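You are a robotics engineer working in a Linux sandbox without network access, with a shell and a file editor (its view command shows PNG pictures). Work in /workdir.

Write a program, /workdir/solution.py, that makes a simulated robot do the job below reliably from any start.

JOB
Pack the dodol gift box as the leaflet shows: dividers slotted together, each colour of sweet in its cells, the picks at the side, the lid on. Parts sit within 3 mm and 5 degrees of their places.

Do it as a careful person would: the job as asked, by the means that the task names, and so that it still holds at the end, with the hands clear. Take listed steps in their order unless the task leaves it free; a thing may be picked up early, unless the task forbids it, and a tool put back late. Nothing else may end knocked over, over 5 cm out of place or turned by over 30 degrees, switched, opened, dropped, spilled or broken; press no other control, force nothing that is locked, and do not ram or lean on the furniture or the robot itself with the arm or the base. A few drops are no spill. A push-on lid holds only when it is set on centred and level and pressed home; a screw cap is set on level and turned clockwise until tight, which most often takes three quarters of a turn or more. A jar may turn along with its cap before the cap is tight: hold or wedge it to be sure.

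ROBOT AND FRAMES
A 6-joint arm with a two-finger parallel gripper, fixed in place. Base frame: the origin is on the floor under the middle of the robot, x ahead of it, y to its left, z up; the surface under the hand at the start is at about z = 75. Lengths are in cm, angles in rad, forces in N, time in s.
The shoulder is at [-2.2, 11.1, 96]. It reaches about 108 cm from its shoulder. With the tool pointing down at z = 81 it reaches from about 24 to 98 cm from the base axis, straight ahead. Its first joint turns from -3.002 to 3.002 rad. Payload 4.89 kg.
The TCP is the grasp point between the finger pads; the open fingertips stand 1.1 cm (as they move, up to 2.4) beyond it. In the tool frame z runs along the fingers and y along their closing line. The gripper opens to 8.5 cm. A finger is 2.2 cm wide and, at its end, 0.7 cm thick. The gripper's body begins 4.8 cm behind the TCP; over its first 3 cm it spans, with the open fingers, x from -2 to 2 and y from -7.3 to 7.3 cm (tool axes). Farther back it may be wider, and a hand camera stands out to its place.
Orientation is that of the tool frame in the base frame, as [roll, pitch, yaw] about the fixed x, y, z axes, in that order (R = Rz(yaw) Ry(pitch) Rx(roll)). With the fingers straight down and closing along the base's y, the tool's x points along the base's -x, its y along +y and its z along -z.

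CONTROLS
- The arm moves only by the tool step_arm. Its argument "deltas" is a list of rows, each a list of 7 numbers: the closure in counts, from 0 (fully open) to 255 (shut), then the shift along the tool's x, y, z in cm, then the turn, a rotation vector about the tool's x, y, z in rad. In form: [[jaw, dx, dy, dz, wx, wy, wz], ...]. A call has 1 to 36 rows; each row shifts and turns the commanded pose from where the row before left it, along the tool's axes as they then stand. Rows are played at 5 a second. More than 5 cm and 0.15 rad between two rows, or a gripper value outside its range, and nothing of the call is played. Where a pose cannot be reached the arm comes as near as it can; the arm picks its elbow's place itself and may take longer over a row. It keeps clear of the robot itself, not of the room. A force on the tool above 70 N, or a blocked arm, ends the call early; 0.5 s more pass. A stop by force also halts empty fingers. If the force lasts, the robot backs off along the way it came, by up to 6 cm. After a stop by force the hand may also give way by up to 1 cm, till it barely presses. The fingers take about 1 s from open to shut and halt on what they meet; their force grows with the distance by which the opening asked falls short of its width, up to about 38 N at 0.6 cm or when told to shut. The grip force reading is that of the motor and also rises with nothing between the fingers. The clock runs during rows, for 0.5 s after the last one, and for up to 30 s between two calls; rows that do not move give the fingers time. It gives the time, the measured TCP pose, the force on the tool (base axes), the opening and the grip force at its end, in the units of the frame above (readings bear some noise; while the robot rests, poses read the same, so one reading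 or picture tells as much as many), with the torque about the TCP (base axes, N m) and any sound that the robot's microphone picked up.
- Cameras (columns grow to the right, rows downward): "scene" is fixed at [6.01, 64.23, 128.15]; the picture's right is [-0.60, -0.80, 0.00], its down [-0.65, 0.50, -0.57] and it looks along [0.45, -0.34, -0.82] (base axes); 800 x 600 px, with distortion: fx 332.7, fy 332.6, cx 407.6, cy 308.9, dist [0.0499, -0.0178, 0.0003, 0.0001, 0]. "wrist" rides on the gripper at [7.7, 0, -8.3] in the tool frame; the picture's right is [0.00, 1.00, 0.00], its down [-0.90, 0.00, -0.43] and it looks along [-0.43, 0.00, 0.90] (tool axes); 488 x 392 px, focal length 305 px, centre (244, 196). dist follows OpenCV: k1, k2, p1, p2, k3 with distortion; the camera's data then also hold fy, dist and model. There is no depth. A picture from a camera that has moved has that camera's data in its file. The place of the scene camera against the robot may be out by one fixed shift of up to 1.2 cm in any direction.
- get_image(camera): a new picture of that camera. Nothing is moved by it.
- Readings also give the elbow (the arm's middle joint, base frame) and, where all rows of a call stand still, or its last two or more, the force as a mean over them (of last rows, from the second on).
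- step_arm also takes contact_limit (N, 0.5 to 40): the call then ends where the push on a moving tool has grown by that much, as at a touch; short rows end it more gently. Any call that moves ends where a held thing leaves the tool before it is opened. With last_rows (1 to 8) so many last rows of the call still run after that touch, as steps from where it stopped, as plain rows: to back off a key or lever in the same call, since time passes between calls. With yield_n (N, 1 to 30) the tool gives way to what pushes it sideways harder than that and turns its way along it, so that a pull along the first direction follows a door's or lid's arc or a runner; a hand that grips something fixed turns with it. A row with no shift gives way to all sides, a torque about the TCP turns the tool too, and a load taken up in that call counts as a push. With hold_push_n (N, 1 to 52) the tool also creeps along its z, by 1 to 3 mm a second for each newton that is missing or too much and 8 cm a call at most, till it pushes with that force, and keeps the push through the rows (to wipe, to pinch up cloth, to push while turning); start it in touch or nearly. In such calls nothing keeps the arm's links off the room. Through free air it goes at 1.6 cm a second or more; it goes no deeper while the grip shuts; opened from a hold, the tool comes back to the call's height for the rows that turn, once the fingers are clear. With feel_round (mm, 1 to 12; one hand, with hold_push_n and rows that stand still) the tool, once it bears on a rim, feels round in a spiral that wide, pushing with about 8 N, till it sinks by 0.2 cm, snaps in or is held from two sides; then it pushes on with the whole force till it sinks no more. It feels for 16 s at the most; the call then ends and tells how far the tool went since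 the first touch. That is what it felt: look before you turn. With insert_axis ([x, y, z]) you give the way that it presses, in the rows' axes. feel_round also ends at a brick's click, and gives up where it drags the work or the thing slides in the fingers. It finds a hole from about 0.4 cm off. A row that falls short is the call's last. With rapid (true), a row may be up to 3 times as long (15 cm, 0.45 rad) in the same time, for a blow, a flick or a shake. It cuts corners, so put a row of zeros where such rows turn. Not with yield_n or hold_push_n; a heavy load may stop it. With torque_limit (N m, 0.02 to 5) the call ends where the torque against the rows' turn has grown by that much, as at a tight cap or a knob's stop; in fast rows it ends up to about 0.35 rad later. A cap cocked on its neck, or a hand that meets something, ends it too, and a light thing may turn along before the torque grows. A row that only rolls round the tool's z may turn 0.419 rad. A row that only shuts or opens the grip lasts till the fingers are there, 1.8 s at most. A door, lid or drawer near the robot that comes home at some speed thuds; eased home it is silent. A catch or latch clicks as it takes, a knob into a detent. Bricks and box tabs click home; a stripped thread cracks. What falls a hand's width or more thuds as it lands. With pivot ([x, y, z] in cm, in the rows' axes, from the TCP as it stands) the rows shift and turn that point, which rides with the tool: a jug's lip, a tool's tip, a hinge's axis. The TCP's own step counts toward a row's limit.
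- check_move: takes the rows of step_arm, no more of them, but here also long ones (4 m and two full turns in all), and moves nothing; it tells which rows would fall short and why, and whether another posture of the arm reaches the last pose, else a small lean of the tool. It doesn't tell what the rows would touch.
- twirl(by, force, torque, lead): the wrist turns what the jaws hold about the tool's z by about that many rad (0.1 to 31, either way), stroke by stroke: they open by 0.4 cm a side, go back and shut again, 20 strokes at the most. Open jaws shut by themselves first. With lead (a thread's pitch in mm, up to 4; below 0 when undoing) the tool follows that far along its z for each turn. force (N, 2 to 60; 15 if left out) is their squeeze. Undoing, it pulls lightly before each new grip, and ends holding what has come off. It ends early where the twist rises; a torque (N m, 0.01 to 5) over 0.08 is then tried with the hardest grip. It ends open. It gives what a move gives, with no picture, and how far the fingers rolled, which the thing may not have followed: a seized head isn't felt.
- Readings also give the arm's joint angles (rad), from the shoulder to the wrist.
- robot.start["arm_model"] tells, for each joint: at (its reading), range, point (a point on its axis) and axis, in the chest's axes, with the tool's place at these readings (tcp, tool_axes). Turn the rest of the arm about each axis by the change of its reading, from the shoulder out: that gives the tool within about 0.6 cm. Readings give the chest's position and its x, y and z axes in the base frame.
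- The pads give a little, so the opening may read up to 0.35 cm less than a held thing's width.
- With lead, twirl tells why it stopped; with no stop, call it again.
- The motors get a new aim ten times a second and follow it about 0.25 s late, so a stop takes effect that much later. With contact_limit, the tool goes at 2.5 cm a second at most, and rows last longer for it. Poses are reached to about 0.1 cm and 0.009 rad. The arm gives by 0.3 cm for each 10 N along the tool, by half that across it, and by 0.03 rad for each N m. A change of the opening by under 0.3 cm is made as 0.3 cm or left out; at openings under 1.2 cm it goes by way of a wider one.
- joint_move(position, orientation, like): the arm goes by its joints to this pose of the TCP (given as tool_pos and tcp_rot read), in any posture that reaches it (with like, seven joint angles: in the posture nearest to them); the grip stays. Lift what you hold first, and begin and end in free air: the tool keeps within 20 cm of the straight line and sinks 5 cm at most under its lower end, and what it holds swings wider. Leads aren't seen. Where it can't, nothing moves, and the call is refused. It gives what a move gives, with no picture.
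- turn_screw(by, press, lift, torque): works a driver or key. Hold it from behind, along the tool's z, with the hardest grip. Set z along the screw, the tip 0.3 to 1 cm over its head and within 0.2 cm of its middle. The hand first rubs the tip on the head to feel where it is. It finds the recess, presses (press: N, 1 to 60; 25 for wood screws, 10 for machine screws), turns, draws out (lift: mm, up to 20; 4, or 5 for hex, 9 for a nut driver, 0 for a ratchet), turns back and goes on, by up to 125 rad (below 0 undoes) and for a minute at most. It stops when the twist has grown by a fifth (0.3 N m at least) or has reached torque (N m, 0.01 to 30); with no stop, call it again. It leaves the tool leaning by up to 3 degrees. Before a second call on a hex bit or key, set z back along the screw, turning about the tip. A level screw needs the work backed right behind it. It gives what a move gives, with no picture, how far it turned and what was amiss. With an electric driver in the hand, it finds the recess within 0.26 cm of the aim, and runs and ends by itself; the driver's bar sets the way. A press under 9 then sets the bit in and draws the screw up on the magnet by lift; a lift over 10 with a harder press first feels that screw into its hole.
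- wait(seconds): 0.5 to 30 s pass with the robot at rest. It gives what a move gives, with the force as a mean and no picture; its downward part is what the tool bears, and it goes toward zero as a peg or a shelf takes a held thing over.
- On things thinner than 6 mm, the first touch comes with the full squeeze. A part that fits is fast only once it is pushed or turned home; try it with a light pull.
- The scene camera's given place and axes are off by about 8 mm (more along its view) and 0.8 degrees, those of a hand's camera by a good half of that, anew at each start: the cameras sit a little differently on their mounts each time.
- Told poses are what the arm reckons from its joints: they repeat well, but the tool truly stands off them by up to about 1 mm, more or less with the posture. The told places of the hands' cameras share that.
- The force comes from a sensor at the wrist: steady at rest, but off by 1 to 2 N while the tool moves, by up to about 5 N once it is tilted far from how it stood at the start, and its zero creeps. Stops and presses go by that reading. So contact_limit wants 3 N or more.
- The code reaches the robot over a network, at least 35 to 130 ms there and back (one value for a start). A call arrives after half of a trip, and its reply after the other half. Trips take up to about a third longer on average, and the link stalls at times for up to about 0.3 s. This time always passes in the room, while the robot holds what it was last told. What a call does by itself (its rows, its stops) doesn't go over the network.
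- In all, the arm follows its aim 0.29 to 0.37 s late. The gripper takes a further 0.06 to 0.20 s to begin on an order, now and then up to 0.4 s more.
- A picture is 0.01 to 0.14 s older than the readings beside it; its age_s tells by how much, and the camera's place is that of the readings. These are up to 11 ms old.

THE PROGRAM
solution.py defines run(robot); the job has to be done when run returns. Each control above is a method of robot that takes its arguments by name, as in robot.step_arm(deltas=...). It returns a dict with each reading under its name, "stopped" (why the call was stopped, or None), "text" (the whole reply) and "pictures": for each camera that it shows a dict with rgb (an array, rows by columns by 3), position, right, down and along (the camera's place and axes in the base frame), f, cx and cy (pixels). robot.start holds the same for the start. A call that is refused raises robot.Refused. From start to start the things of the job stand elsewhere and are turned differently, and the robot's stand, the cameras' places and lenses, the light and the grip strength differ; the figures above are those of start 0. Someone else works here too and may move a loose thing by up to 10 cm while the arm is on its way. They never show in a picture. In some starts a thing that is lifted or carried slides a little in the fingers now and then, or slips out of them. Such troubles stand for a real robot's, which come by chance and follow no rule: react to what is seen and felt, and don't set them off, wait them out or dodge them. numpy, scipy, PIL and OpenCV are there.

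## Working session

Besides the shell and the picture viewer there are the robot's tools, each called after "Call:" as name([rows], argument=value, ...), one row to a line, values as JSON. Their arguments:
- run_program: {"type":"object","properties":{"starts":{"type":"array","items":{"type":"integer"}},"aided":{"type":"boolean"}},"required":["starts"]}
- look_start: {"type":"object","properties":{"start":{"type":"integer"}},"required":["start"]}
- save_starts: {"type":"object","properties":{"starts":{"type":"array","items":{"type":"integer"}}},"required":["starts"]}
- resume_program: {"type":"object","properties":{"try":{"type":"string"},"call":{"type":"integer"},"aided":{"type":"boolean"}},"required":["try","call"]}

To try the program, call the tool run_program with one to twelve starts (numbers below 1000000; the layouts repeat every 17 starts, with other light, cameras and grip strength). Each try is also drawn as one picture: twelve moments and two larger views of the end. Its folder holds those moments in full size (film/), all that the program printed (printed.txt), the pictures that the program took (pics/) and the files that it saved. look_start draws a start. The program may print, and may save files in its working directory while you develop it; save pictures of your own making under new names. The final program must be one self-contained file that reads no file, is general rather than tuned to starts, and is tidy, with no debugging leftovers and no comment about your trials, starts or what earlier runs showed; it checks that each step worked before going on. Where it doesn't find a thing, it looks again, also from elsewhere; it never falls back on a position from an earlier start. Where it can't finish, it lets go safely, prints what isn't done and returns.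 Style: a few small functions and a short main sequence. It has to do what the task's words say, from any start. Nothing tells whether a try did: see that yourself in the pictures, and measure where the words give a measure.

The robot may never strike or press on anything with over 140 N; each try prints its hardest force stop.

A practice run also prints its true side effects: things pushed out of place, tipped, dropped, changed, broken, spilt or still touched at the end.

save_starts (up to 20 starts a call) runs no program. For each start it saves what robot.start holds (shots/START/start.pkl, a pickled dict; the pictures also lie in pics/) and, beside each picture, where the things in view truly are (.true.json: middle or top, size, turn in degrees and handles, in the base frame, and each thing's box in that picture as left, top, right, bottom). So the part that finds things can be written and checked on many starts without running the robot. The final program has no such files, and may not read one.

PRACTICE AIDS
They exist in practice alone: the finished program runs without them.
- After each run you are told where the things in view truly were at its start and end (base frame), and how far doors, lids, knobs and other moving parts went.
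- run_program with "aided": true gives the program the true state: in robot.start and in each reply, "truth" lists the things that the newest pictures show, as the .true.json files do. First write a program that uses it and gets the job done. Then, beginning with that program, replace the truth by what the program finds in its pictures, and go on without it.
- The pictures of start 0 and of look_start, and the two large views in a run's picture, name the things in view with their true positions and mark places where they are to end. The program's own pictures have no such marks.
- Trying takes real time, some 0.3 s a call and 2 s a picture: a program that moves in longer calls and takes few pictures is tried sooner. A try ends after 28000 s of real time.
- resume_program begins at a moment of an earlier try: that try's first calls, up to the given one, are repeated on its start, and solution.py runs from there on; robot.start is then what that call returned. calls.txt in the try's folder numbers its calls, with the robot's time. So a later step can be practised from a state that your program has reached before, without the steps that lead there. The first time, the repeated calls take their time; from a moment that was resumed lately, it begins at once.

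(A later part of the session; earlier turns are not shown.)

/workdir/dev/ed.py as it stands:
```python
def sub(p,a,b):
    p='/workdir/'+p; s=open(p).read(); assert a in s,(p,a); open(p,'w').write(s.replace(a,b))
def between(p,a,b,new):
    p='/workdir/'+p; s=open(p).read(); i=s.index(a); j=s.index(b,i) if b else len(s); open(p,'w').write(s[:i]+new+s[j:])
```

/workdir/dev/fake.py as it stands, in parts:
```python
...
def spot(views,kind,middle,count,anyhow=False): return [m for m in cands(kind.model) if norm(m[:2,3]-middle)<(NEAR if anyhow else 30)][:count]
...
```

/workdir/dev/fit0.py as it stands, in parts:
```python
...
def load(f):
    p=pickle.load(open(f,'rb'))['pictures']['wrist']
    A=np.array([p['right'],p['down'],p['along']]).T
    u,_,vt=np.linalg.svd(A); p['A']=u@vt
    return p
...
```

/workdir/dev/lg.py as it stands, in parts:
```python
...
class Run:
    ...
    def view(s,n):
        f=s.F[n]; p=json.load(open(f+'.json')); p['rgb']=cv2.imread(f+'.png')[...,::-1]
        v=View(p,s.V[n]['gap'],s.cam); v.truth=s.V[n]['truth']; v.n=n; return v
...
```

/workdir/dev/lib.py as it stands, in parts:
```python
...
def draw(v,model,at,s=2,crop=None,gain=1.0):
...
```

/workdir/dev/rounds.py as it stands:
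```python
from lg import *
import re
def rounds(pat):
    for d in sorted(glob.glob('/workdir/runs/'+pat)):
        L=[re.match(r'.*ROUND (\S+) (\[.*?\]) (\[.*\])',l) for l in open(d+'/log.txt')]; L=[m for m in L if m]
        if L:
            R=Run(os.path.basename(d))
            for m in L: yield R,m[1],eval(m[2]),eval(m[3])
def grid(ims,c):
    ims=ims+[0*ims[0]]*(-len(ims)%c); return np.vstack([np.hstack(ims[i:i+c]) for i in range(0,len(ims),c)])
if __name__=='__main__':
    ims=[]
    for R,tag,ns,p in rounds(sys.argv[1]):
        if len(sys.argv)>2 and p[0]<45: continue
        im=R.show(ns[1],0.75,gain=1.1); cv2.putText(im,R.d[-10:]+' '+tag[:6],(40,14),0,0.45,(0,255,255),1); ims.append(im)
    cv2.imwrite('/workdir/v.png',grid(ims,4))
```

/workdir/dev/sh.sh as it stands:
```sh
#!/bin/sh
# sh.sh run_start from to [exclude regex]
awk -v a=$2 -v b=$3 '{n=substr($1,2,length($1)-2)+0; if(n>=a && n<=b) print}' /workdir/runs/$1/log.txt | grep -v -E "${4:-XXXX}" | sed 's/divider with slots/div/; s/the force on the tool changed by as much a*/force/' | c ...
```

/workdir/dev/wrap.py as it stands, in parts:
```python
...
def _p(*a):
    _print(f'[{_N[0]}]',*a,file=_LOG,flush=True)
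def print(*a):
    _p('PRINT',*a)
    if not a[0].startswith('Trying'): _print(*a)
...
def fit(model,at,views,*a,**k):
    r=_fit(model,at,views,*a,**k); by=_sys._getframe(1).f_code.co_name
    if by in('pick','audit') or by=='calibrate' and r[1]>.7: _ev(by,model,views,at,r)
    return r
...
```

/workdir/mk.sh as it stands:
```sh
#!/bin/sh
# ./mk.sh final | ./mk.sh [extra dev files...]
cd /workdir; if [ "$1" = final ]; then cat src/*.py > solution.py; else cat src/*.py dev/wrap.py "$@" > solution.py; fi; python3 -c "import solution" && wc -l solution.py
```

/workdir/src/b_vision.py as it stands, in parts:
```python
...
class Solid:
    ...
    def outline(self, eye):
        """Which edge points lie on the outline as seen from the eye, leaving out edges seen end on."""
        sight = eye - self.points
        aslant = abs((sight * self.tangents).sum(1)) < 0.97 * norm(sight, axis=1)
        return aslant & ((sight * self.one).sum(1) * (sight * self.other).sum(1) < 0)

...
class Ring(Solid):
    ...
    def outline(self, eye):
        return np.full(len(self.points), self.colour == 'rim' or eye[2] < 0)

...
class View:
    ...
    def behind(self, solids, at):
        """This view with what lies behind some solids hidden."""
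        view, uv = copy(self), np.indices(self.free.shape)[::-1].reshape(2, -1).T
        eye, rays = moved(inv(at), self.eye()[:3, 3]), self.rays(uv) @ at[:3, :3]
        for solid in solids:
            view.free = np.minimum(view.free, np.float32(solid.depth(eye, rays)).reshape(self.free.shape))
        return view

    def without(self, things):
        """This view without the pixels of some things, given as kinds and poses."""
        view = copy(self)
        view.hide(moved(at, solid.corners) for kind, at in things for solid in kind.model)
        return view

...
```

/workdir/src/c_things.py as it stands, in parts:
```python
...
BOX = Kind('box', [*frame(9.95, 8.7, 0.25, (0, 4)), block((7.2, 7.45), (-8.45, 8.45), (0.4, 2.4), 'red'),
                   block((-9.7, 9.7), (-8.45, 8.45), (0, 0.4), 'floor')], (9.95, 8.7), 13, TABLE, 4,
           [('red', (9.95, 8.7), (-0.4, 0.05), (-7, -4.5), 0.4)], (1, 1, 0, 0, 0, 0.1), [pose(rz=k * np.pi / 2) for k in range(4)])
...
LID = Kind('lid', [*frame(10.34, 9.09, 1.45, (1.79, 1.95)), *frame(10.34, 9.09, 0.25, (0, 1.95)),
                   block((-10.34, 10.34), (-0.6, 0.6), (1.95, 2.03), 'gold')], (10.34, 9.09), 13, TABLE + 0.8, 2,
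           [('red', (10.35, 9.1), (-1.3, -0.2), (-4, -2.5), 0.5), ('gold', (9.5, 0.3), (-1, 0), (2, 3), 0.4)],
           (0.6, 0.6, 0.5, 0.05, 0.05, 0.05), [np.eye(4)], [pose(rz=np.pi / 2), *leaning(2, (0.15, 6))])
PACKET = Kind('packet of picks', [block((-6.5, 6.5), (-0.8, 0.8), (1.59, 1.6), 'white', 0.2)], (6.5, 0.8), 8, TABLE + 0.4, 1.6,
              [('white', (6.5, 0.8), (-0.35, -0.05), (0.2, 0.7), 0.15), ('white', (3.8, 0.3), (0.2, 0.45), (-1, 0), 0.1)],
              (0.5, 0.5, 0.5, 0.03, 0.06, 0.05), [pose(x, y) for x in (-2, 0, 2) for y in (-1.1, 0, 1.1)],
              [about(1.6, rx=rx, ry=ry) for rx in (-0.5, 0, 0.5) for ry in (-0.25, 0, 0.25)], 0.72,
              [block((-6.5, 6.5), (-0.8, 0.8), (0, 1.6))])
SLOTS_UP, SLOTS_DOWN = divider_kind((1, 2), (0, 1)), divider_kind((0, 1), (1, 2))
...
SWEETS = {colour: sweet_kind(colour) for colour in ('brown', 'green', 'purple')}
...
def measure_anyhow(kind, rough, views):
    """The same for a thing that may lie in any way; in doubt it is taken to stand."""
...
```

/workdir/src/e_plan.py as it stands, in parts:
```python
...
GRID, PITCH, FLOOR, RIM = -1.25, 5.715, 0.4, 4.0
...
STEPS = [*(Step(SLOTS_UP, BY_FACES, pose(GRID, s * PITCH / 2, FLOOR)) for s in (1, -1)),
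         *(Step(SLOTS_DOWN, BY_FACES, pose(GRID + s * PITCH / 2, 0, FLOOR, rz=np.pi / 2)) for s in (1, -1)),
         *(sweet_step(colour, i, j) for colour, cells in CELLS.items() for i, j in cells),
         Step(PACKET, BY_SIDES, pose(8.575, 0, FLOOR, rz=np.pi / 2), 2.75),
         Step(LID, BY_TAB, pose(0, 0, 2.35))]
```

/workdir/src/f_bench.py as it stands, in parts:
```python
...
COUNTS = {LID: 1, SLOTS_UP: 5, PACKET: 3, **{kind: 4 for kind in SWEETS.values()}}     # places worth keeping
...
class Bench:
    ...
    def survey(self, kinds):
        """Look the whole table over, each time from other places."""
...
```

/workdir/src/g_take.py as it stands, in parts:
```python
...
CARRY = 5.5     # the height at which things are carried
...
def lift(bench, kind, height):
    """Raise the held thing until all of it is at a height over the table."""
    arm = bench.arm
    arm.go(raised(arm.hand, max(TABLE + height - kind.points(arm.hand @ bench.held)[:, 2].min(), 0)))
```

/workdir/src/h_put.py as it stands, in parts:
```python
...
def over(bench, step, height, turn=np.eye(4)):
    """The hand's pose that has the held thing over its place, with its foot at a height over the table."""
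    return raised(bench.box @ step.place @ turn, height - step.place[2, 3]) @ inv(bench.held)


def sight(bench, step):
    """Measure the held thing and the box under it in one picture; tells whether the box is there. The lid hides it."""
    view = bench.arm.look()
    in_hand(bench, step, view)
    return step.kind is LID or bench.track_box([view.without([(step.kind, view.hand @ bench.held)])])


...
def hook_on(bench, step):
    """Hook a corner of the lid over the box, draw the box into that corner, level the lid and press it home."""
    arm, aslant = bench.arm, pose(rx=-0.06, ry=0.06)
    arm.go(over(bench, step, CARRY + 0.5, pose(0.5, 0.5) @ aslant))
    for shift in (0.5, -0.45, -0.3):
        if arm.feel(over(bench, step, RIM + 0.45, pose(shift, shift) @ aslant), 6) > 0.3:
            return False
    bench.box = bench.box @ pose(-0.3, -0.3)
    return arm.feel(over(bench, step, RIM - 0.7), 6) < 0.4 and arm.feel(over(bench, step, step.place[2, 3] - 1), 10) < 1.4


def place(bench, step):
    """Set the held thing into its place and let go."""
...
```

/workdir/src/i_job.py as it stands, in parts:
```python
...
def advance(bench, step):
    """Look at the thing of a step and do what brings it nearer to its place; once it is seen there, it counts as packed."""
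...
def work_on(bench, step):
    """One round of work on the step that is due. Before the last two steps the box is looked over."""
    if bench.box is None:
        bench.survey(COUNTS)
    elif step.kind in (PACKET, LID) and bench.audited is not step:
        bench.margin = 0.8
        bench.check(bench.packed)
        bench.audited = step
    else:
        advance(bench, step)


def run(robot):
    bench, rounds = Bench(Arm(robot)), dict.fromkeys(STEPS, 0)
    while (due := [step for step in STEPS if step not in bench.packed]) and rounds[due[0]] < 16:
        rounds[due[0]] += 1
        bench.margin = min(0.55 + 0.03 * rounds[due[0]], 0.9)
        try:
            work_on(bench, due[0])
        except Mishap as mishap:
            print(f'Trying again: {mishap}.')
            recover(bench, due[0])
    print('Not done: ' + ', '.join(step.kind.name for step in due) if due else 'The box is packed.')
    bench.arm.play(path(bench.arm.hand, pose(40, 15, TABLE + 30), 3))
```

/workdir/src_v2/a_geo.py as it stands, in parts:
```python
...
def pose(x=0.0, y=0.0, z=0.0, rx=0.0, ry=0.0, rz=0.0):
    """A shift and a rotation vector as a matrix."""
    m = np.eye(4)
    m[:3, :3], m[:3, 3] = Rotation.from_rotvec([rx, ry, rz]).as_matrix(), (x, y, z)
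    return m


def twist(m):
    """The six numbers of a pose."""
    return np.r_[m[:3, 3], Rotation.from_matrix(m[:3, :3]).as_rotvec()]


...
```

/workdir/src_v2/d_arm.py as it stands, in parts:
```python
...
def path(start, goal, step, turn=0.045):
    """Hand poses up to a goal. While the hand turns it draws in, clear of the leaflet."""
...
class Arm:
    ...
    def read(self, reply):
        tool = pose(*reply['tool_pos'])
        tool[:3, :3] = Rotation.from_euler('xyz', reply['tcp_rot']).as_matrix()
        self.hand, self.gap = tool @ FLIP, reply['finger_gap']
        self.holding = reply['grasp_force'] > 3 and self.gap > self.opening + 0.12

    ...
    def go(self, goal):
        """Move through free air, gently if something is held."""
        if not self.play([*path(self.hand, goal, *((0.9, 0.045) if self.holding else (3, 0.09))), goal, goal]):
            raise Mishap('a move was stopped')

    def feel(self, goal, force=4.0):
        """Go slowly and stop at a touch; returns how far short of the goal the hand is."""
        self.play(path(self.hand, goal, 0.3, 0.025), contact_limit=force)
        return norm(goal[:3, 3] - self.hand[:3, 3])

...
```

```bash
cd /workdir && sh dev/sh.sh 036_start115 693 760 | cut -c1-170; python3 - <<'EOF'
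import pickle,numpy as np
L=pickle.load(open('/workdir/runs/036_start115/log.pkl','rb'))
for v in L['views']:
    if v['n']>690:
        print(v['n'],v['by'],[(t['name'][:3],t['centre'],t['yaw'],t['tilt']) for t in v['truth'] or [] if t['name'][:3] in('red','win')])
EOF
```

```text
[693]   fit look_round packet [687, 690, 693] 0.44 moved (0.10 0.03 -0.04 | 0.0 0.9 -0.1)
[693]   fit track_box box [687, 690, 693] 0.83 moved (0.01 -0.02 0.00 | 0.0 0.0 -0.0)
[693] error up #0 0.17 sure 0.91 (-0.02 -0.05 -0.02 | -0.0 0.0 0.0)<true -0.10 -0.10 z76.4 turn 0 t0>
[693] error up #1 0.15 sure 0.87 (-0.02 0.04 -0.01 | 0.0 -0.0 0.1)<true -0.01 -0.02 z76.4 turn 0 t0>
[693] error down #2 0.07 sure 0.93 (0.01 -0.02 0.00 | -0.0 0.0 0.1)<true -0.00 -0.00 z76.4 turn 0 t180>
[693] error down #3 0.12 sure 0.90 (-0.00 0.04 0.05 | -0.0 -0.0 0.0)<true -0.00 0.02 z76.4 turn 0 t180>
[693] error brown #4 0.70 sure 0.70 (-0.03 -0.02 0.01 | -1.0 -1.5 3.5)<true -0.08 -0.03 z76.9 turn 4 t0>
[693] error brown #5 0.31 sure 0.70 (0.07 -0.00 -0.05 | -0.3 -0.7 1.5)<true 0.05 -0.05 z76.9 turn 2 t0>
[693] error brown #6 0.32 sure 0.73 (-0.04 -0.03 -0.00 | -0.7 0.7 -1.6)<true -0.04 0.01 z76.9 turn -1 t0>
[693] error green #7 0.41 sure 0.70 (-0.01 0.11 0.00 | -0.2 -0.1 1.6)<true -0.06 0.07 z76.9 turn 2 t0>
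[693] error green #8 0.51 sure 0.71 (0.05 -0.12 -0.03 | 1.1 -0.6 -1.6)<true -0.01 -0.16 z76.9 turn -0 t0>
[693] error green #9 0.46 sure 0.70 (-0.01 -0.05 -0.01 | 0.7 0.6 -2.3)<true 0.02 -0.07 z76.9 turn -2 t0>
[693] error purple #10 0.34 sure 0.70 (-0.07 0.01 -0.03 | 2.4 -0.0 -1.1)<true -0.12 -0.04 z76.9 turn -0 t0>
[693] error purple #11 0.42 sure 0.64 (0.17 0.03 -0.01 | -0.4 -1.9 -1.3)<true 0.12 -0.03 z76.9 turn -1 t0>
[693] error purple #12 0.36 sure 0.71 (0.03 0.00 -0.04 | -1.2 -2.2 0.5)<true 0.03 0.02 z76.9 turn 1 t0>
[693] error packet #13 0.53 sure 0.94 (0.04 -0.13 -0.01 | 0.7 -0.1 0.2)<true 0.06 -0.08 z76.2 turn 1 t0>
[693] work_on ======= #14 lid t 1237.9
[702]   fit look_round up [696, 699, 702] 0.47 moved (0.21 -0.00 0.34 | -18.6 -0.7 0.1)
[702] examine lid lead 66.2,-12.0,0.8 y92 t0 0.92 [696, 699, 702]: 66.2,-12.0,0.8 y92 t0 0.92 <err -0.00 -0.12 0.03 y-87 t0>
[703] choose_grip usual hand 66.2,-10.8,5.8 y-88 t0 open 2.80 held (1.20 0.00 -5.02 | 0.0 0.0 0.0) room 7.89
[705]   fit pick lid [696, 699, 702, 705] 0.91 moved (-0.00 0.00 0.01 | 0.1 -0.0 0.0)
[705]   fit pick lid [705] 0.88 moved (-0.00 0.00 0.00 | -0.0 0.0 -0.0)
[709] grip 0.00 gap 0.6 30.6N
[711]   fit in_hand lid [711] 0.87 moved (-0.02 -0.14 0.00 | 0.1 -0.1 0.1)
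[711] pick held (1.16 -0.12 -5.03 | -0.0 -0.4 0.1)
[711] place 
[713]   fit in_hand lid [713] 0.93 moved (-0.00 -0.01 0.00 | -0.3 0.1 0.1)
[718]   STOP stopped in row 5: force t 1291.3 [57.88, 15.21, 83.84] F [0.1, 0.5, 0.1] T [-0.08, 0.09, 0.01] gap 0.6
[718] feel short 0.52 z 8.84 F [0.1, 0.5, 0.1]
[721]   fit in_hand lid [721] 0.87 moved (-0.00 -0.01 -0.00 | -0.1 -0.0 0.0)
[726]   STOP stopped in row 5: force t 1302.8 [57.52, 15.04, 83.81] F [0.9, -0.3, -0.6] T [0.0, 0.19, -0.02] gap 0.6
[726] feel short 0.51 z 8.81 F [0.9, -0.3, -0.6]
[729]   fit in_hand lid [729] 0.93 moved (-0.00 0.00 -0.00 | -0.0 -0.0 0.0)
[734]   STOP stopped in row 5: force t 1314.2 [57.25, 14.81, 83.85] F [0.5, -0.2, -0.5] T [-0.12, 0.17, 0.01] gap 0.6
[734] feel short 0.57 z 8.85 F [0.5, -0.2, -0.5]
[735] MISHAP in place the lid did not go in
[735] PRINT Trying again: the lid did not go in.
[735] recover 
[736] stand_aside 
[740]   STOP stopped in row 10: force t 1331.1 [36.0, 34.48, 80.67] F [0.8, 0.4, -0.4] T [-0.09, 0.15, 0.03] gap 0.6
[740] feel short 0.84 z 5.67 F [0.8, 0.4, -0.4]
[743] lay at 36.9,35.2,0.6 y44 t0
[743] work_on ======= #14 lid t 1335.3
[753]   fit track_box box [747, 750, 753] 0.85 moved (-0.07 -0.02 0.00 | 0.0 0.0 -0.3)
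[753] error up #0 0.19 sure 0.88 (-0.02 -0.05 0.01 | -0.0 0.0 -0.0)<true 0.00 -0.09 z76.4 turn 0 t0>
[753] error up #1 0.15 sure 0.88 (-0.03 0.03 0.03 | 0.0 0.0 0.0)<true -0.02 0.08 z76.4 turn 0 t0>
[753] error down #2 0.17 sure 0.90 (0.02 -0.05 -0.05 | -0.0 0.0 0.0)<true -0.00 -0.00 z76.4 turn 0 t180>
[753] error down #3 0.17 sure 0.88 (0.00 0.05 0.01 | 0.0 -0.1 0.1)<true -0.00 0.02 z76.4 turn 0 t180>
[753] error brown #4 0.69 sure 0.72 (-0.02 -0.01 0.04 | -0.7 -1.3 3.4)<true 0.02 -0.02 z76.9 turn 3 t0>
[753] error brown #5 0.35 sure 0.70 (0.07 0.01 -0.04 | -0.5 -0.2 1.8)<true 0.03 0.05 z76.9 turn 2 t0>
[753] error brown #6 0.28 sure 0.72 (-0.06 -0.05 -0.00 | -0.9 0.7 -1.4)<true -0.04 0.01 z76.9 turn -1 t0>
[753] error green #7 0.49 sure 0.70 (0.02 0.14 0.03 | -0.1 -0.3 1.6)<true 0.02 0.18 z76.9 turn 2 t0>
[753] error green #8 0.45 sure 0.72 (0.06 -0.10 -0.04 | 1.2 -0.4 -1.3)<true 0.09 -0.15 z76.9 turn -1 t0>
[753] error green #9 0.55 sure 0.71 (-0.05 -0.08 -0.00 | 0.7 0.6 -2.8)<true 0.02 -0.07 z76.9 turn -2 t0>
[753] error purple #10 0.26 sure 0.70 (-0.04 0.01 -0.01 | 1.5 -0.7 -1.3)<true -0.02 -0.03 z76.9 turn -1 t0>
[753] error purple #11 0.42 sure 0.71 (0.11 0.02 0.00 | -1.1 0.1 -1.1)<true 0.11 0.06 z76.9 turn -1 t0>
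[753] error purple #12 0.21 sure 0.67 (0.00 -0.01 -0.03 | -0.9 -1.2 0.4)<true -0.06 0.01 z76.9 turn 1 t0>
[753] error packet #13 0.73 sure 0.94 (0.07 -0.19 -0.04 | 0.7 -0.1 0.2)<true 0.07 -0.18 z76.2 turn 0 t0>
[753] work_on ======= #14 lid t 1347.2
693 look_round [('red', [59.2, 15.3, 77.0], -7.0, 0), ('win', [66.2, -11.9, 77.9], -87.0, 0)]
696 look_round [('red', [59.2, 15.3, 77.0], -7.0, 0), ('win', [66.2, -11.9, 77.9], -87.0, 0)]
699 look_round [('red', [59.2, 15.3, 77.0], -7.0, 0), ('win', [66.2, -11.9, 77.9], -87.0, 0)]
702 look_round [('red', [59.2, 15.3, 77.0], -7.0, 0), ('win', [66.2, -11.9, 77.9], -87.0, 0)]
705 pick [('red', [59.2, 15.3, 77.0], -7.0, 0), ('win', [66.2, -11.9, 77.9], -87.0, 0)]
711 pick [('red', [59.2, 15.3, 77.0], -7.0, 0), ('win', [66.2, -11.9, 82.7], -87.0, 0)]
713 sight [('red', [59.2, 15.3, 77.0], -7.0, 0), ('win', [59.0, 15.4, 82.5], -7.0, 1)]
721 sight [('red', [58.8, 15.0, 77.0], -7.0, 0), ('win', [58.9, 15.1, 82.7], -6.0, 0)]
729 sight [('red', [58.4, 14.8, 77.0], -7.0, 0), ('win', [58.5, 14.8, 82.6], -7.0, 0)]
747 look_round [('red', [58.1, 14.5, 77.0], -7.0, 0), ('win', [36.7, 35.2, 77.6], 44.0, 2)]
750 look_round [('red', [58.1, 14.5, 77.0], -7.0, 0), ('win', [36.7, 35.2, 77.6], 44.0, 2)]
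753 look_round [('red', [58.1, 14.5, 77.0], -7.0, 0), ('win', [36.7, 35.2, 77.6], 44.0, 2)]
756 look_round [('red', [58.1, 14.5, 77.0], -7.0, 0), ('win', [36.7, 35.2, 77.6], 44.0, 2)]
759 look_round [('red', [58.1, 14.5, 77.0], -7.0, 0), ('win', [36.7, 35.2, 77.6], 44.0, 2)]
762 look_round [('red', [58.1, 14.5, 77.0], -7.0, 0), ('win', [36.7, 35.2, 77.6], 44.0, 2)]
765 look_round [('red', [58.1, 14.5, 77.0], -7.0, 0), ('win', [36.7, 35.2, 77.6], 44.0, 2)]
768 look_round [('red', [58.1, 14.5, 77.0], -7.0, 0), ('win', [36.7, 35.2, 77.6], 44.0, 2)]
771 look_round [('red', [58.1, 14.5, 77.0], -7.0, 0), ('win', [36.7, 35.2, 77.6], 44.0, 2)]
774 pick [('red', [58.1, 14.5, 77.0], -7.0, 0), ('win', [36.7, 35.2, 77.6], 44.0, 2)]
780 pick [('red', [58.1, 14.5, 77.0], -7.0, 0), ('win', [36.7, 35.2, 83.1], 45.0, 2)]
782 sight [('red', [58.1, 14.5, 77.0], -7.0, 0), ('win', [58.1, 14.5, 82.7], -7.0, 0)]
795 look_round [('red', [57.7, 14.2, 77.0], -7.0, 0), ('win', [57.8, 14.2, 79.5], -7.0, 0)]
798 look_round [('red', [57.7, 14.2, 77.0], -7.0, 0), ('win', [57.8, 14.2, 79.5], -7.0, 0)]
801 look_round [('red', [57.7, 14.2, 77.0], -7.0, 0), ('win', [57.8, 14.2, 79.5], -7.0, 0)]
```

```bash
cd /workdir && cp src/h_put.py /tmp/h_old.py && PYTHONPATH=dev python3 - <<'EOF'
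from ed import *
p='src/h_put.py'
sub(p,'''    for shift in (0.5, -0.45, -0.3):
        if arm.feel(over(bench, step, RIM + 0.45, pose(shift, shift) @ aslant), 6) > 0.3:
            return False
    bench.box = bench.box @ pose(-0.3, -0.3)
    return arm.feel(over(bench, step, RIM - 0.7), 6) < 0.4 and arm.feel(over(bench, step, step.place[2, 3] - 1), 10) < 1.4
''','''    for shift in (0.5, -0.4):
        if arm.feel(over(bench, step, RIM + 0.45, pose(shift, shift) @ aslant), 6) > 0.3:
            return False
    bench.box = bench.box @ pose(-0.4, -0.4)
    return (arm.feel(over(bench, step, RIM - 0.7, pose(-0.13, -0.13)), 6) < 0.4
            and arm.feel(over(bench, step, step.place[2, 3] - 1), 10) < 1.4)
''')
EOF
cat > dev/x23.py <<'EOF'
del STEPS[:-1]
def work_on(bench,step):
    bench.survey(COUNTS) if bench.box is None else advance(bench,step)
_new=hook_on
def _old(bench, step):
    arm, aslant = bench.arm, pose(rx=-0.06, ry=0.06)
    arm.go(over(bench, step, CARRY + 0.5, pose(0.5, 0.5) @ aslant))
    for shift in (0.5, -0.45, -0.3):
        if arm.feel(over(bench, step, RIM + 0.45, pose(shift, shift) @ aslant), 6) > 0.3:
            return False
    bench.box = bench.box @ pose(-0.3, -0.3)
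    return arm.feel(over(bench, step, RIM - 0.7), 6) < 0.4 and arm.feel(over(bench, step, step.place[2, 3] - 1), 10) < 1.4
def hook_on(bench,step):
    rng=np.random.default_rng(1)
    for k in range(20):
        sight(bench,step); T=_R[0].truth
        b=[q for q in T if q['name'].startswith('red gift')][0]; l=[q for q in T if q['name'].startswith('window')][0]
        lid=bench.arm.hand@bench.held; d=np.subtract(b['centre'],l['centre'])
        if k%2==0: e=rng.uniform(-1,1,3)*(.2,.2,.01)
        bench.box=pose(lid[0,3]+d[0],lid[1,3]+d[1],75,rz=np.radians(b['yaw']))@pose(e[0],e[1],rz=e[2])
        f=(_old,_new)[k%2]; ok=f(bench,step); _p('TRIAL',f.__name__,np.round(e,3),ok)
        if not bench.arm.holding: return False
        lift(bench,LID,CARRY+.5)
    return _new(bench,step)
EOF
./mk.sh dev/x23.py
```

```text
1374 solution.py
```

Call:
run_program(starts=[115,112], aided=true)

```text
start 115: the program ran to its end; ended at 623 s after 366 calls; force stops 0; side effects: none; picture: runs/038_start115/film.png
truly, at the start (base frame, cm): red gift box middle [59.5, 15.7, 77.0], turned -6.0 degrees; slotted card divider middle [47.7, 43.6, 76.8], turned -90.0 degrees; slotted card divider middle [51.7, 43.6, 76.8], turned -90.0 degrees; slotted card divider middle [55.7, 43.6, 76.8], turned -90.0 degrees; slotted card divider middle [59.7, 43.6, 76.8], turned -90.0 degrees; brown soursop sweet middle [75.2, 51.7, 77.3], turned 0.0 degrees; brown soursop sweet middle [65.2, 52.1, 77.3], turned 51.0 degrees; brown soursop sweet middle [51.8, -4.0, 77.3], turned -165.0 degrees; green pandan sweet middle [73.5, 40.5, 77.3], turned -103.0 degrees; green pandan sweet middle [64.1, 42.0, 77.3], turned 152.0 degrees; green pandan sweet middle [53.6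, -16.7, 77.3], turned 9.0 degrees; purple yam sweet middle [73.8, 33.3, 77.3], turned 98.0 degrees; purple yam sweet middle [65.2, 31.3, 77.3], turned -60.0 degrees; purple yam sweet middle [51.2, -25.2, 77.3], turned 130.0 degrees; bamboo pick packet middle [44.2, -4.6, 76.5], turned 113.0 degrees; window lid middle [66.2, -11.9, 77.9], turned -87.0 degrees
truly, at the end (base frame, cm): red gift box middle [42.7, 4.4, 77.0], turned 8.0 degrees; slotted card divider middle [47.7, 43.6, 76.8], turned -90.0 degrees; slotted card divider middle [51.7, 43.6, 76.8], turned -90.0 degrees; slotted card divider middle [55.7, 43.6, 76.8], turned -90.0 degrees; slotted card divider middle [59.7, 43.6, 76.8], turned -90.0 degrees; brown soursop sweet middle [75.2, 51.7, 77.3], turned 0.0 degrees; brown soursop sweet middle [65.2, 52.1, 77.3], turned 51.0 degrees; brown soursop sweet middle [50.9, -8.1, 77.3], turned -161.0 degrees; green pandan sweet middle [73.5, 40.5, 77.3], turned -103.0 degrees; green pandan sweet middle [64.1, 42.0, 77.3], turned 152.0 degrees; green pandan sweet middle [53.7, -20.4, 77.3], turned 14.0 degrees; purple yam sweet middle [73.8, 33.3, 77.3], turned 98.0 degrees; purple yam sweet middle [65.2, 31.3, 77.3], turned -60.0 degrees; purple yam sweet middle [52.1, -29.1, 77.3], turned 135.0 degrees; bamboo pick packet middle [43.1, -10.9, 76.4], turned 114.0 degrees; window lid middle [42.7, 4.4, 79.5], turned 7.0 degrees
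The box is packed.

start 112: the program ran to its end; ended at 359 s after 209 calls; force stops 2, the hardest at 70 N; side effects: none; picture: runs/038_start112/film.png
truly, at the start (base frame, cm): red gift box middle [66.9, 11.8, 77.0], turned 13.0 degrees; slotted card divider middle [51.1, 38.1, 76.8], turned -87.0 degrees; slotted card divider middle [55.1, 38.3, 76.8], turned -87.0 degrees; slotted card divider middle [59.1, 38.4, 76.8], turned -87.0 degrees; slotted card divider middle [63.1, 38.6, 76.8], turned -87.0 degrees; brown soursop sweet middle [76.7, 49.1, 77.3], turned 105.0 degrees; brown soursop sweet middle [67.1, 46.8, 77.3], turned -1.0 degrees; brown soursop sweet middle [57.4, -13.4, 77.3], turned -170.0 degrees; green pandan sweet middle [78.3, 41.3, 77.3], turned -82.0 degrees; green pandan sweet middle [69.0, 37.6, 77.3], turned -157.0 degrees; green pandan sweet middle [41.3, -13.1, 76.5], turned -60.0 degrees; purple yam sweet middle [77.2, 26.9, 77.3], turned 60.0 degrees; purple yam sweet middle [69.0, 30.4, 77.3], turned 148.0 degrees; purple yam sweet middle [43.7, -25.0, 76.5], turned -50.0 degrees; bamboo pick packet middle [56.3, -32.5, 76.6], turned -79.0 degrees; window lid middle [71.0, -22.4, 77.9], turned -92.0 degrees
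truly, at the end (base frame, cm): red gift box middle [60.0, 2.8, 77.0], turned 13.0 degrees; slotted card divider middle [51.1, 38.1, 76.8], turned -87.0 degrees; slotted card divider middle [55.1, 38.3, 76.8], turned -87.0 degrees; slotted card divider middle [59.1, 38.4, 76.8], turned -87.0 degrees; slotted card divider middle [63.1, 38.6, 76.8], turned -87.0 degrees; brown soursop sweet middle [76.7, 49.1, 77.3], turned 105.0 degrees; brown soursop sweet middle [67.1, 46.8, 77.3], turned -1.0 degrees; brown soursop sweet middle [57.4, -13.4, 77.3], turned -170.0 degrees; green pandan sweet middle [78.3, 41.3, 77.3], turned -82.0 degrees; green pandan sweet middle [69.0, 37.6, 77.3], turned -157.0 degrees; green pandan sweet middle [41.3, -13.1, 76.5], turned -60.0 degrees; purple yam sweet middle [77.2, 26.9, 77.3], turned 60.0 degrees; purple yam sweet middle [69.0, 30.4, 77.3], turned 148.0 degrees; purple yam sweet middle [43.7, -25.0, 76.5], turned -50.0 degrees; bamboo pick packet middle [56.3, -32.5, 76.6], turned -79.0 degrees; window lid middle [60.0, 2.7, 79.5], turned 13.0 degrees
The box is packed.
```

```bash
cd /workdir; for d in runs/038_*; do echo $d; grep -E "TRIAL|MISHAP" $d/log.txt | cut -c1-150 | tr '\n' ';' | sed 's/TRIAL//g'; echo; done; grep -B8 -A12 "above 70\|force on the tool passed\|stopped in row [0-9]*: [^t]" runs/038_start112/log.txt | cut -c1-170 | head -10; grep STOP runs/038_start112/log.txt | grep -v "changed by" | cut -c1-200
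```

```text
runs/038_start112
[48]  _old [ 0.005  0.18  -0.007] True;[55]  hook_on [ 0.005  0.18  -0.007] True;[63]  _old [ 0.179 -0.075 -0.002] True;[70]  hook_on [ 0.179 -0.075 -0.002] True;[78]  _old [ 0.131 -0.036  0.001] True;[85]  hook_on [ 0.131 -0.036  0.001] True;[93]  _old [-0.189  0.101  0.001] True;[100]  hook_on [-0.189  0.101  0.001] True;[108]  _old [-0.068  0.115 -0.004] True;[115]  hook_on [-0.068  0.115 -0.004] True;[123]  _old [-0.019 -0.146 -0.002] True;[130]  hook_on [-0.019 -0.146 -0.002] True;[137]  _old [-0.119 -0.095  0.005] False;[144]  hook_on [-0.119 -0.095  0.005] True;[152]  _old [-0.088 -0.006  0.01 ] True;[159]  hook_on [-0.088 -0.006  0.01 ] True;[167]  _old [0.185 0.09  0.001] True;[174]  hook_on [0.185 0.09  0.001] True;[182]  _old [-0.089 -0.136  0.009] True;[189]  hook_on [-0.089 -0.136  0.009] True;
runs/038_start115
[47]  _old [ 0.005  0.18  -0.007] True;[54]  hook_on [ 0.005  0.18  -0.007] True;[62]  _old [ 0.179 -0.075 -0.002] True;[69]  hook_on [ 0.179 -0.075 -0.002] True;[77]  _old [ 0.131 -0.036  0.001] True;[84]  hook_on [ 0.131 -0.036  0.001] True;[92]  _old [-0.189  0.101  0.001] True;[99]  hook_on [-0.189  0.101  0.001] True;[107]  _old [-0.068  0.115 -0.004] True;[114]  hook_on [-0.068  0.115 -0.004] True;[122]  _old [-0.019 -0.146 -0.002] True;[129]  hook_on [-0.019 -0.146 -0.002] True;[137]  _old [-0.119 -0.095  0.005] True;[144]  hook_on [-0.119 -0.095  0.005] True;[152]  _old [-0.088 -0.006  0.01 ] True;[159]  hook_on [-0.088 -0.006  0.01 ] True;[167]  _old [0.185 0.09  0.001] True;[174]  hook_on [0.185 0.09  0.001] True;[182]  _old [-0.089 -0.136  0.009] True;[189]  hook_on [-0.089 -0.136  0.009] True;[204]  _old [ 0.005  0.18  -0.007] True;[211]  hook_on [ 0.005  0.18  -0.007] True;[219]  _old [ 0.179 -0.075 -0.002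] True;[226]  hook_on [ 0.179 -0.075 -0.002] True;[234]  _old [ 0.131 -0.036  0.001] True;[241]  hook_on [ 0.131 -0.036  0.001] True;[249]  _old [-0.189  0.101  0.001] True;[256]  hook_on [-0.189  0.101  0.001] True;[264]  _old [-0.068  0.115 -0.004] True;[271]  hook_on [-0.068  0.115 -0.004] True;[279]  _old [-0.019 -0.146 -0.002] True;[286]  hook_on [-0.019 -0.146 -0.002] True;[294]  _old [-0.119 -0.095  0.005] True;[301]  hook_on [-0.119 -0.095  0.005] True;[309]  _old [-0.088 -0.006  0.01 ] True;[316]  hook_on [-0.088 -0.006  0.01 ] True;[324]  _old [0.185 0.09  0.001] True;[331]  hook_on [0.185 0.09  0.001] True;[339]  _old [-0.089 -0.136  0.009] True;[346]  hook_on [-0.089 -0.136  0.009] True;
[152]   STOP stopped in row 7: the force on the tool changed by as much a t 271.9 [61.09, 5.06, 81.69] F [-1.1, 0.4, 1.3] T [-0.07, -0.06, 0.02] gap 0.59
[152] feel short 1.02 z 6.69 F [-1.1, 0.4, 1.3]
[152] TRIAL _old [-0.088 -0.006  0.01 ] True
[154]   fit in_hand lid [154] 0.87 moved (-0.01 -0.01 0.07 | -0.1 -0.1 0.0)
[159]   STOP stopped in row 7: the force on the tool changed by as much a t 283.1 [60.67, 4.54, 81.69] F [-3.7, 0.3, 9.0] T [-0.01, -0.19, 0.02] gap 0.59
[159] feel short 1.09 z 6.69 F [-3.7, 0.3, 9.0]
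[159] TRIAL hook_on [-0.088 -0.006  0.01 ] True
[161]   fit in_hand lid [161] 0.86 moved (-0.00 -0.00 0.02 | -0.0 -0.1 -0.0)
[167]   STOP stopped in row 7: the force on the tool passed its limit at  t 294.8 [60.69, 4.34, 81.68] F [-0.8, 0.3, -0.1] T [-0.07, -0.1, 0.01] gap 0.59
[167] feel short 1.10 z 6.68 F [-0.8, 0.3, -0.1]
[167]   STOP stopped in row 7: the force on the tool passed its limit at  t 294.8 [60.69, 4.34, 81.68] F [-0.8, 0.3, -0.1] T [-0.07, -0.1, 0.01] gap 0.59
[174]   STOP stopped in row 7: the force on the tool passed its limit at  t 305.8 [60.39, 3.9, 81.68] F [-0.8, 0.1, 1.1] T [-0.07, -0.18, 0.01] gap 0.59
```

```bash
cd /workdir && PYTHONPATH=dev python3 - <<'EOF'
from ed import *
sub('src/h_put.py','arm.feel(over(bench, step, step.place[2, 3] - 1), 10) < 1.4)','arm.feel(over(bench, step, step.place[2, 3] - 0.6), 10) < 1)')
EOF
grep "error brown #5" runs/036_start113/log.txt | cut -c1-150
cat > dev/t38.py <<'EOF'
import re,glob,sys,numpy as np
D=[]
for d in sorted(glob.glob('/workdir/runs/03[36]_*')):
    E=[]
    for l in open(d+'/log.txt'):
        m=re.match(r'\[(\d+)\] error (brown|green|purple) #(\d+) (\S+) sure (\S+) \((\S+) (\S+) (\S+) \| (\S+) (\S+) (\S+)\)<true (\S+) (\S+) z\S+ turn (\S+) ',l)
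        if m and abs(float(m[14]))<12: E.append((int(m[3]),float(m[11]),float(m[14]),float(m[6])-float(m[12]),float(m[7])-float(m[13])))
    E=np.array(E); e=E[:,1]-E[:,2]; D.append(E)
    print(d[-12:],len(E),f'yaw err mean {e.mean():.2f} sd {e.std():.2f} max {abs(e).max():.1f}; xy sd {E[:,3].std():.3f} {E[:,4].std():.3f}')
E=np.vstack(D); print('slope',np.polyfit(E[:,1],E[:,2],1),'sd',(E[:,1]-E[:,2]).std())
for k in range(4,13): s=E[E[:,0]==k]; print(k,f'{(s[:,1]-s[:,2]).mean():.2f} {(s[:,1]-s[:,2]).std():.2f}',end=' | ')
EOF
python3 dev/t38.py
```

```text
[319] error brown #5 0.57 sure 0.60 (-0.02 0.11 -0.02 | -1.1 0.1 2.8)<true -0.10 0.12 z76.9 turn 5 t0>
[680] error brown #5 0.63 sure 0.58 (-0.02 0.09 -0.07 | -1.2 0.5 3.1)<true -0.10 0.12 z76.9 turn 5 t0>
[748] error brown #5 0.80 sure 0.61 (0.00 0.14 -0.05 | 0.8 -0.4 4.0)<true -0.10 0.12 z76.9 turn 5 t0>
033_start100 8 yaw err mean -0.24 sd 0.43 max 1.0; xy sd 0.055 0.077
033_start101 29 yaw err mean -0.27 sd 0.81 max 2.0; xy sd 0.043 0.056
033_start102 29 yaw err mean -0.14 sd 0.92 max 1.9; xy sd 0.041 0.063
033_start103 127 yaw err mean -0.18 sd 0.89 max 2.1; xy sd 0.059 0.048
033_start104 33 yaw err mean -0.82 sd 0.80 max 2.2; xy sd 0.044 0.055
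033_start105 31 yaw err mean -0.68 sd 0.76 max 2.3; xy sd 0.060 0.041
033_start106 31 yaw err mean -0.49 sd 0.81 max 2.8; xy sd 0.052 0.048
033_start107 35 yaw err mean -0.51 sd 0.74 max 2.4; xy sd 0.049 0.049
033_start108 29 yaw err mean -0.73 sd 0.77 max 2.7; xy sd 0.061 0.053
036_start105 33 yaw err mean -0.19 sd 0.62 max 1.3; xy sd 0.052 0.058
036_start109 32 yaw err mean -0.25 sd 0.54 max 1.3; xy sd 0.057 0.043
036_start110 33 yaw err mean -0.16 sd 0.56 max 1.1; xy sd 0.048 0.043
036_start111 36 yaw err mean -0.19 sd 0.63 max 1.4; xy sd 0.050 0.046
036_start112 34 yaw err mean -0.51 sd 0.68 max 1.8; xy sd 0.045 0.074
036_start113 31 yaw err mean -0.51 sd 1.19 max 2.7; xy sd 0.067 0.050
036_start114 32 yaw err mean 0.04 sd 0.98 max 2.6; xy sd 0.050 0.065
036_start115 56 yaw err mean -0.53 sd 0.42 max 1.6; xy sd 0.048 0.043
036_start116 37 yaw err mean -0.10 sd 0.52 max 1.3; xy sd 0.045 0.057
slope [0.89740761 0.35660817] sd 0.8005060344823164
4 -0.53 0.64 | 5 -0.55 0.72 | 6 -0.19 0.63 | 7 -0.23 0.83 | 8 -0.43 0.82 | 9 -0.40 0.63 | 10 -0.05 0.99 | 11 -0.41 0.80 | 12 -0.30 0.96 | 
```

```bash
cd /workdir && sh dev/sh.sh 036_start113 503 545 | grep -v "error\|track_box" | cut -c1-200; sh dev/sh.sh 036_start113 672 712 | grep -v "error\|track_box" | cut -c1-260;  sh dev/sh.sh 036_start111 668 712 | grep -v "error\|track_box" | cut -c1-200
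```

```text
[503] work_on ======= #10 purple t 948.8
[512] examine purple lead 47.7,-29.9,0.7 y95 t21 0.56 [506, 509, 512]: 47.7,-29.9,0.7 y95 t21 0.57 <err -0.09 0.13 0.05 y-24 t22>
[513] choose_grip CUP hand 47.8,-30.1,3.1 y-85 t3 open 5.20 held (-0.28 -0.00 -2.47 | -36.5 0.0 -176.3) room 3.55
[518] grip 3.10 gap 3.16 0.2N
[518] MISHAP in pick the fingers missed the purple sweet
[518] PRINT Trying again: the fingers missed the purple sweet.
[518] recover 
[521] work_on ======= #10 purple t 977.8
[531] examine purple lead 47.7,-29.9,0.7 y95 t21 0.00 [525, 528, 531]: 49.6,-35.7,0.0 y-17 t1 0.71 <err -0.09 0.17 0.03 y-18 t0>
[532] choose_grip usual hand 49.6,-35.7,3.2 y13 t1 open 4.70 held (-0.00 0.00 -3.12 | 0.0 0.0 90.0) room 5.96
[534]   fit pick purple [525, 528, 531, 534] 0.69 moved (0.01 -0.01 -0.01 | -0.1 0.0 -0.1)
[534]   fit pick purple [534] 0.61 moved (0.00 -0.00 -0.00 | -0.0 -0.0 0.0)
[538] grip 3.30 gap 3.77 15.1N
[540]   fit in_hand purple [540] 0.48 moved (0.18 0.02 0.04 | -1.2 1.9 -2.7)
[540] pick held (-0.04 0.16 -3.13 | -2.3 0.9 87.5)
[540] place 
[543]   fit in_hand purple [543] 0.52 moved (0.04 -0.01 -0.01 | 0.2 -1.3 0.4)
[680] work_on ======= #13 packet t 1223.9
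[689] examine packet lead 59.1,19.7,0.7 y167 t1 0.52 [683, 686, 689]: 
[701] survey lid 65,-16 0.94; up 66,-14 0.62; brown 66,-17 0.35; green 103,31 0.40; purple 104,15 0.39; packet 38,-2 0.99; packet 63,12 0.97; packet 62,18 0.91 mount (0.24 0.41 -0.
[710] examine packet lead 38.0,-1.8,0.1 y37 t2 0.97 [704, 707, 710]: 38.0,-1.8,0.1 y37 t2 0.97 <err -0.06 0.10 0.05 y37 t0>
[711] choose_grip usual hand 37.9,-1.7,3.5 y37 t2 open 3.50 held (-0.00 -0.00 -3.42 | -0.0 -0.0 -180.0) room 7.94
[668] work_on ======= #13 packet t 1239.9
[677] examine packet lead 42.6,-3.1,0.6 y117 t6 0.96 [671, 674, 677]: 42.5,-3.1,0.6 y117 t6 0.96 <err -0.13 -0.15 -0.05 y117 t9>
[678] choose_grip usual hand 42.2,-3.0,4.0 y-63 t6 open 3.50 held (0.00 0.00 -3.42 | 0.0 0.0 0.0) room 7.21
[680]   fit pick packet [671, 674, 677, 680] 0.96 moved (-0.00 -0.02 -0.03 | -0.5 0.1 -0.0)
[680]   fit pick packet [680] 0.97 moved (0.00 -0.01 -0.00 | 0.0 0.0 0.0)
[684] grip 1.25 gap 1.23 0.0N
[684] MISHAP in pick the fingers missed the packet of picks
[684] PRINT Trying again: the fingers missed the packet of picks.
[684] recover 
[687] work_on ======= #13 packet t 1271.5
[697] examine packet lead 42.5,-3.1,0.6 y117 t6 0.00 [691, 694, 697]: 37.4,3.4,-0.0 y114 t2 0.97 <err -0.07 -0.12 -0.04 y114 t0>
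[698] choose_grip usual hand 37.5,3.4,3.4 y-66 t2 open 3.50 held (0.00 0.00 -3.42 | 0.0 0.0 0.0) room 9.00
[700]   fit pick packet [691, 694, 697, 700] 0.97 moved (-0.01 0.00 0.00 | 0.2 0.1 -0.0)
[700]   fit pick packet [700] 0.99 moved (-0.02 -0.00 0.00 | 0.0 0.0 0.0)
[704] grip 1.25 gap 1.57 14.3N
[706]   fit in_hand packet [706] 0.84 moved (-0.09 -0.09 -0.08 | 0.0 -0.8 -0.1)
[706] pick held (-0.05 -0.12 -3.56 | -0.3 -1.2 -0.3)
[706] place 
[708]   fit in_hand packet [708] 0.92 moved (-0.11 -0.01 0.09 | -0.0 -0.1 0.1)
[710]   fit in_hand packet [710] 0.92 moved (0.01 0.01 -0.03 | 0.0 -0.4 -0.1)
```

```bash
cd /workdir && PYTHONPATH=dev python3 - <<'EOF'
from ed import *
sub('src/i_job.py','bench.margin = 0.8\n','bench.margin = 0.72\n')
sub('src/i_job.py','min(0.55 + 0.03 * rounds[due[0]], 0.9)','min(0.5 + 0.03 * rounds[due[0]], 0.9)')
EOF
grep -m1 survey runs/036_start113/log.txt | cut -c1-500; grep -n "look_round packet" runs/036_start113/log.txt | head -5 | cut -c1-150
cd dev; cat > t39.py <<'EOF'
from rounds import *
for d in sorted(glob.glob('/workdir/runs/036_*'))[int(sys.argv[1])::2]:
    R=Run(os.path.basename(d)); log=open(d+'/log.txt').read()
    n0=int(re.search(r'\[(\d+)\] work_on ======= #13',log)[1])
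    e=[e for e in R.ev if e['by']=='track_box' and e['n']>n0][0]; box=e['at']
    views=[R.view(n).behind(BOX.model,box).without([(s.kind,box@s.place) for s in STEPS[:13]]) for n in e['views']]
    s=''
    for kind in (PACKET,SLOTS_UP,SWEETS['brown'],SWEETS['purple']):
        fits=[measure_anyhow(kind,r,views) for r in spot(views,kind,box[:2,3],4,True)]
        if kind is PACKET: fits+=[fit(kind.model,box@pose(x,y,z,rz=t),views,kind.freedom,(8,4,2,2)) for x,y,z,t in ((8.5,0,.4,np.pi/2),(0,-3.5,.4,0),(6,0,.4,np.pi/2))]
        s+=f' {kind.name[:5]} '+','.join(f'{f[1]:.2f}' for f in fits)
    print(d[-3:],s,flush=True)
EOF
OMP_NUM_THREADS=1 python3 t39.py 0 > o1.txt & OMP_NUM_THREADS=1 python3 t39.py 1 > o2.txt; wait; cat o1.txt o2.txt
```

```text
[20] survey lid 65,-16 0.94; up 47,44 0.88; up 59,44 0.87; up 51,44 0.87; up 55,44 0.85; up 66,-14 0.62; packet 61,20 0.81; packet 60,21 0.77; packet 59,20 0.76; brown 51,-8 0.61; brown 67,52 0.61; brown 64,58 0.59; brown 66,-17 0.35; green 74,42 0.65; green 64,44 0.64; green 38,-15 0.62; green 103,31 0.40; purple 74,32 0.63; purple 65,29 0.61; purple 48,-30 0.55; purple 104,15 0.39 mount (0.24 0.41 -0.73 | -0.1 0.0 0.2)
22:[64]   fit look_round packet [58, 61, 64] 0.52 moved (-0.96 0.46 -1.30 | -3.9 5.9 -1.3)
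23:[64]   fit look_round packet [58, 61, 64] 0.52 moved (-0.28 -1.19 -0.98 | 5.9 2.4 -1.2)
313:[739]   fit look_round packet [733, 736, 739] 0.52 moved (0.72 0.21 -0.58 | 0.0 2.8 -1.6)
314:[739]   fit look_round packet [733, 736, 739] 0.94 moved (-1.23 2.44 0.21 | -0.4 -3.8 -0.3)
105  packe 0.72,0.60,0.64,0.44,0.35,0.28,0.47 divid  brown 0.18,0.24,0.22,0.26 purpl 
110  packe 0.59,0.87,0.69,0.66,0.62,0.44,0.32 divid 0.19 brown 0.28,0.26,0.22,0.25 purpl 
112  packe 0.72,0.73,0.39,0.60,0.54,0.44,0.64 divid 0.24,0.26,0.13 brown 0.29,0.26,0.24,0.26 purpl 
114  packe 0.78,0.72,0.80,0.55,0.58,0.41,0.73 divid  brown 0.26,0.29,0.18,0.31 purpl 
116  packe 0.59,0.64,0.62,0.70,0.46,0.28,0.53 divid 0.21 brown 0.23,0.22,0.30,0.26 purpl 
109  packe 0.74,0.67,0.52,0.57,0.36,0.48,0.55 divid 0.19 brown 0.26,0.22 purpl 
111  packe 0.65,0.48,0.64,0.61,0.36,0.37,0.25 divid 0.20 brown 0.24,0.24,0.26,0.14 purpl 
113  packe 0.63,0.65,0.75,0.68,0.63,0.44,0.42 divid 0.16,0.20 brown 0.33,0.35,0.32 purpl 
115  packe 0.79,0.66,0.67,0.67,0.62,0.44,0.65 divid 0.21,0.11,0.27 brown 0.33,0.30,0.27,0.26 purpl 
```

```bash
cd /workdir/dev; rm -f ../v.png; cat > t40.py <<'EOF'
from rounds import *
ims=[]
for d in ['036_start110','036_start114','036_start115','036_start113']:
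    R=Run(d); log=open(R.d+'/log.txt').read()
    n0=int(re.search(r'\[(\d+)\] work_on ======= #13',log)[1])
    e=[e for e in R.ev if e['by']=='track_box' and e['n']>n0][0]; box=e['at']
    views=[R.view(n).behind(BOX.model,box).without([(s.kind,box@s.place) for s in STEPS[:13]]) for n in e['views']]
    kind=PACKET
    fits=sorted([measure_anyhow(kind,r,views) for r in spot(views,kind,box[:2,3],4,True)],key=lambda f:-f[1])
    for f in fits[:3]: print(d,f'{f[1]:.2f}',np.round(twist(inv(box)@f[0]),2),[len(outline(kind.model,f[0],v)[0]) for v in views])
    for v in views:
        im=draw(v,None,None,1)
        for f,c in zip(fits[:2],((255,255,0),(0,255,0))):
            for u in outline(kind.model,f[0],v)[1]: cv2.circle(im,tuple(np.round(u).astype(int).tolist()),1,c,-1)
        ims.append(im[20:330,40:450])
cv2.imwrite('/workdir/v.png',grid(ims,3))
EOF
OMP_NUM_THREADS=1 python3 t40.py
```

```text
036_start110 0.87 [ 2.57 -8.44 -1.26 -0.51  0.   -0.  ] [63, 36, 39]
036_start110 0.69 [-8.86 -1.84 -1.17 -0.01 -0.03 -1.55] [51, 28, 30]
036_start110 0.66 [ 2.53 -7.54 -1.07  0.02  0.   -0.  ] [80, 58, 62]
036_start114 0.80 [ 6.56 -2.03 -1.45 -0.08  0.07  1.52] [22, 18, 26]
036_start114 0.78 [ 8.87  2.   -1.07 -0.01  0.01  1.56] [69, 70, 65]
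036_start114 0.72 [-2.62  8.4  -1.11  0.01  0.77 -3.04] [76, 40, 32]
036_start115 0.79 [ 8.93  1.92 -1.21  0.03 -0.02  1.59] [52, 62, 49]
036_start115 0.67 [ 6.35  1.9  -1.1   0.01  0.    1.57] [52, 38, 51]
036_start115 0.67 [ 0.63  7.55 -1.03 -0.01 -0.03 -3.14] [46, 42, 44]
036_start113 0.75 [ 7.14 -1.91 -1.07 -0.39 -0.38  1.54] [49, 46, 43]
036_start113 0.68 [-3.14 -7.53 -0.96  0.04  0.   -0.  ] [49, 39, 58]
036_start113 0.65 [-3.14 -7.58 -0.99  0.02  0.01 -0.  ] [48, 39, 61]
```

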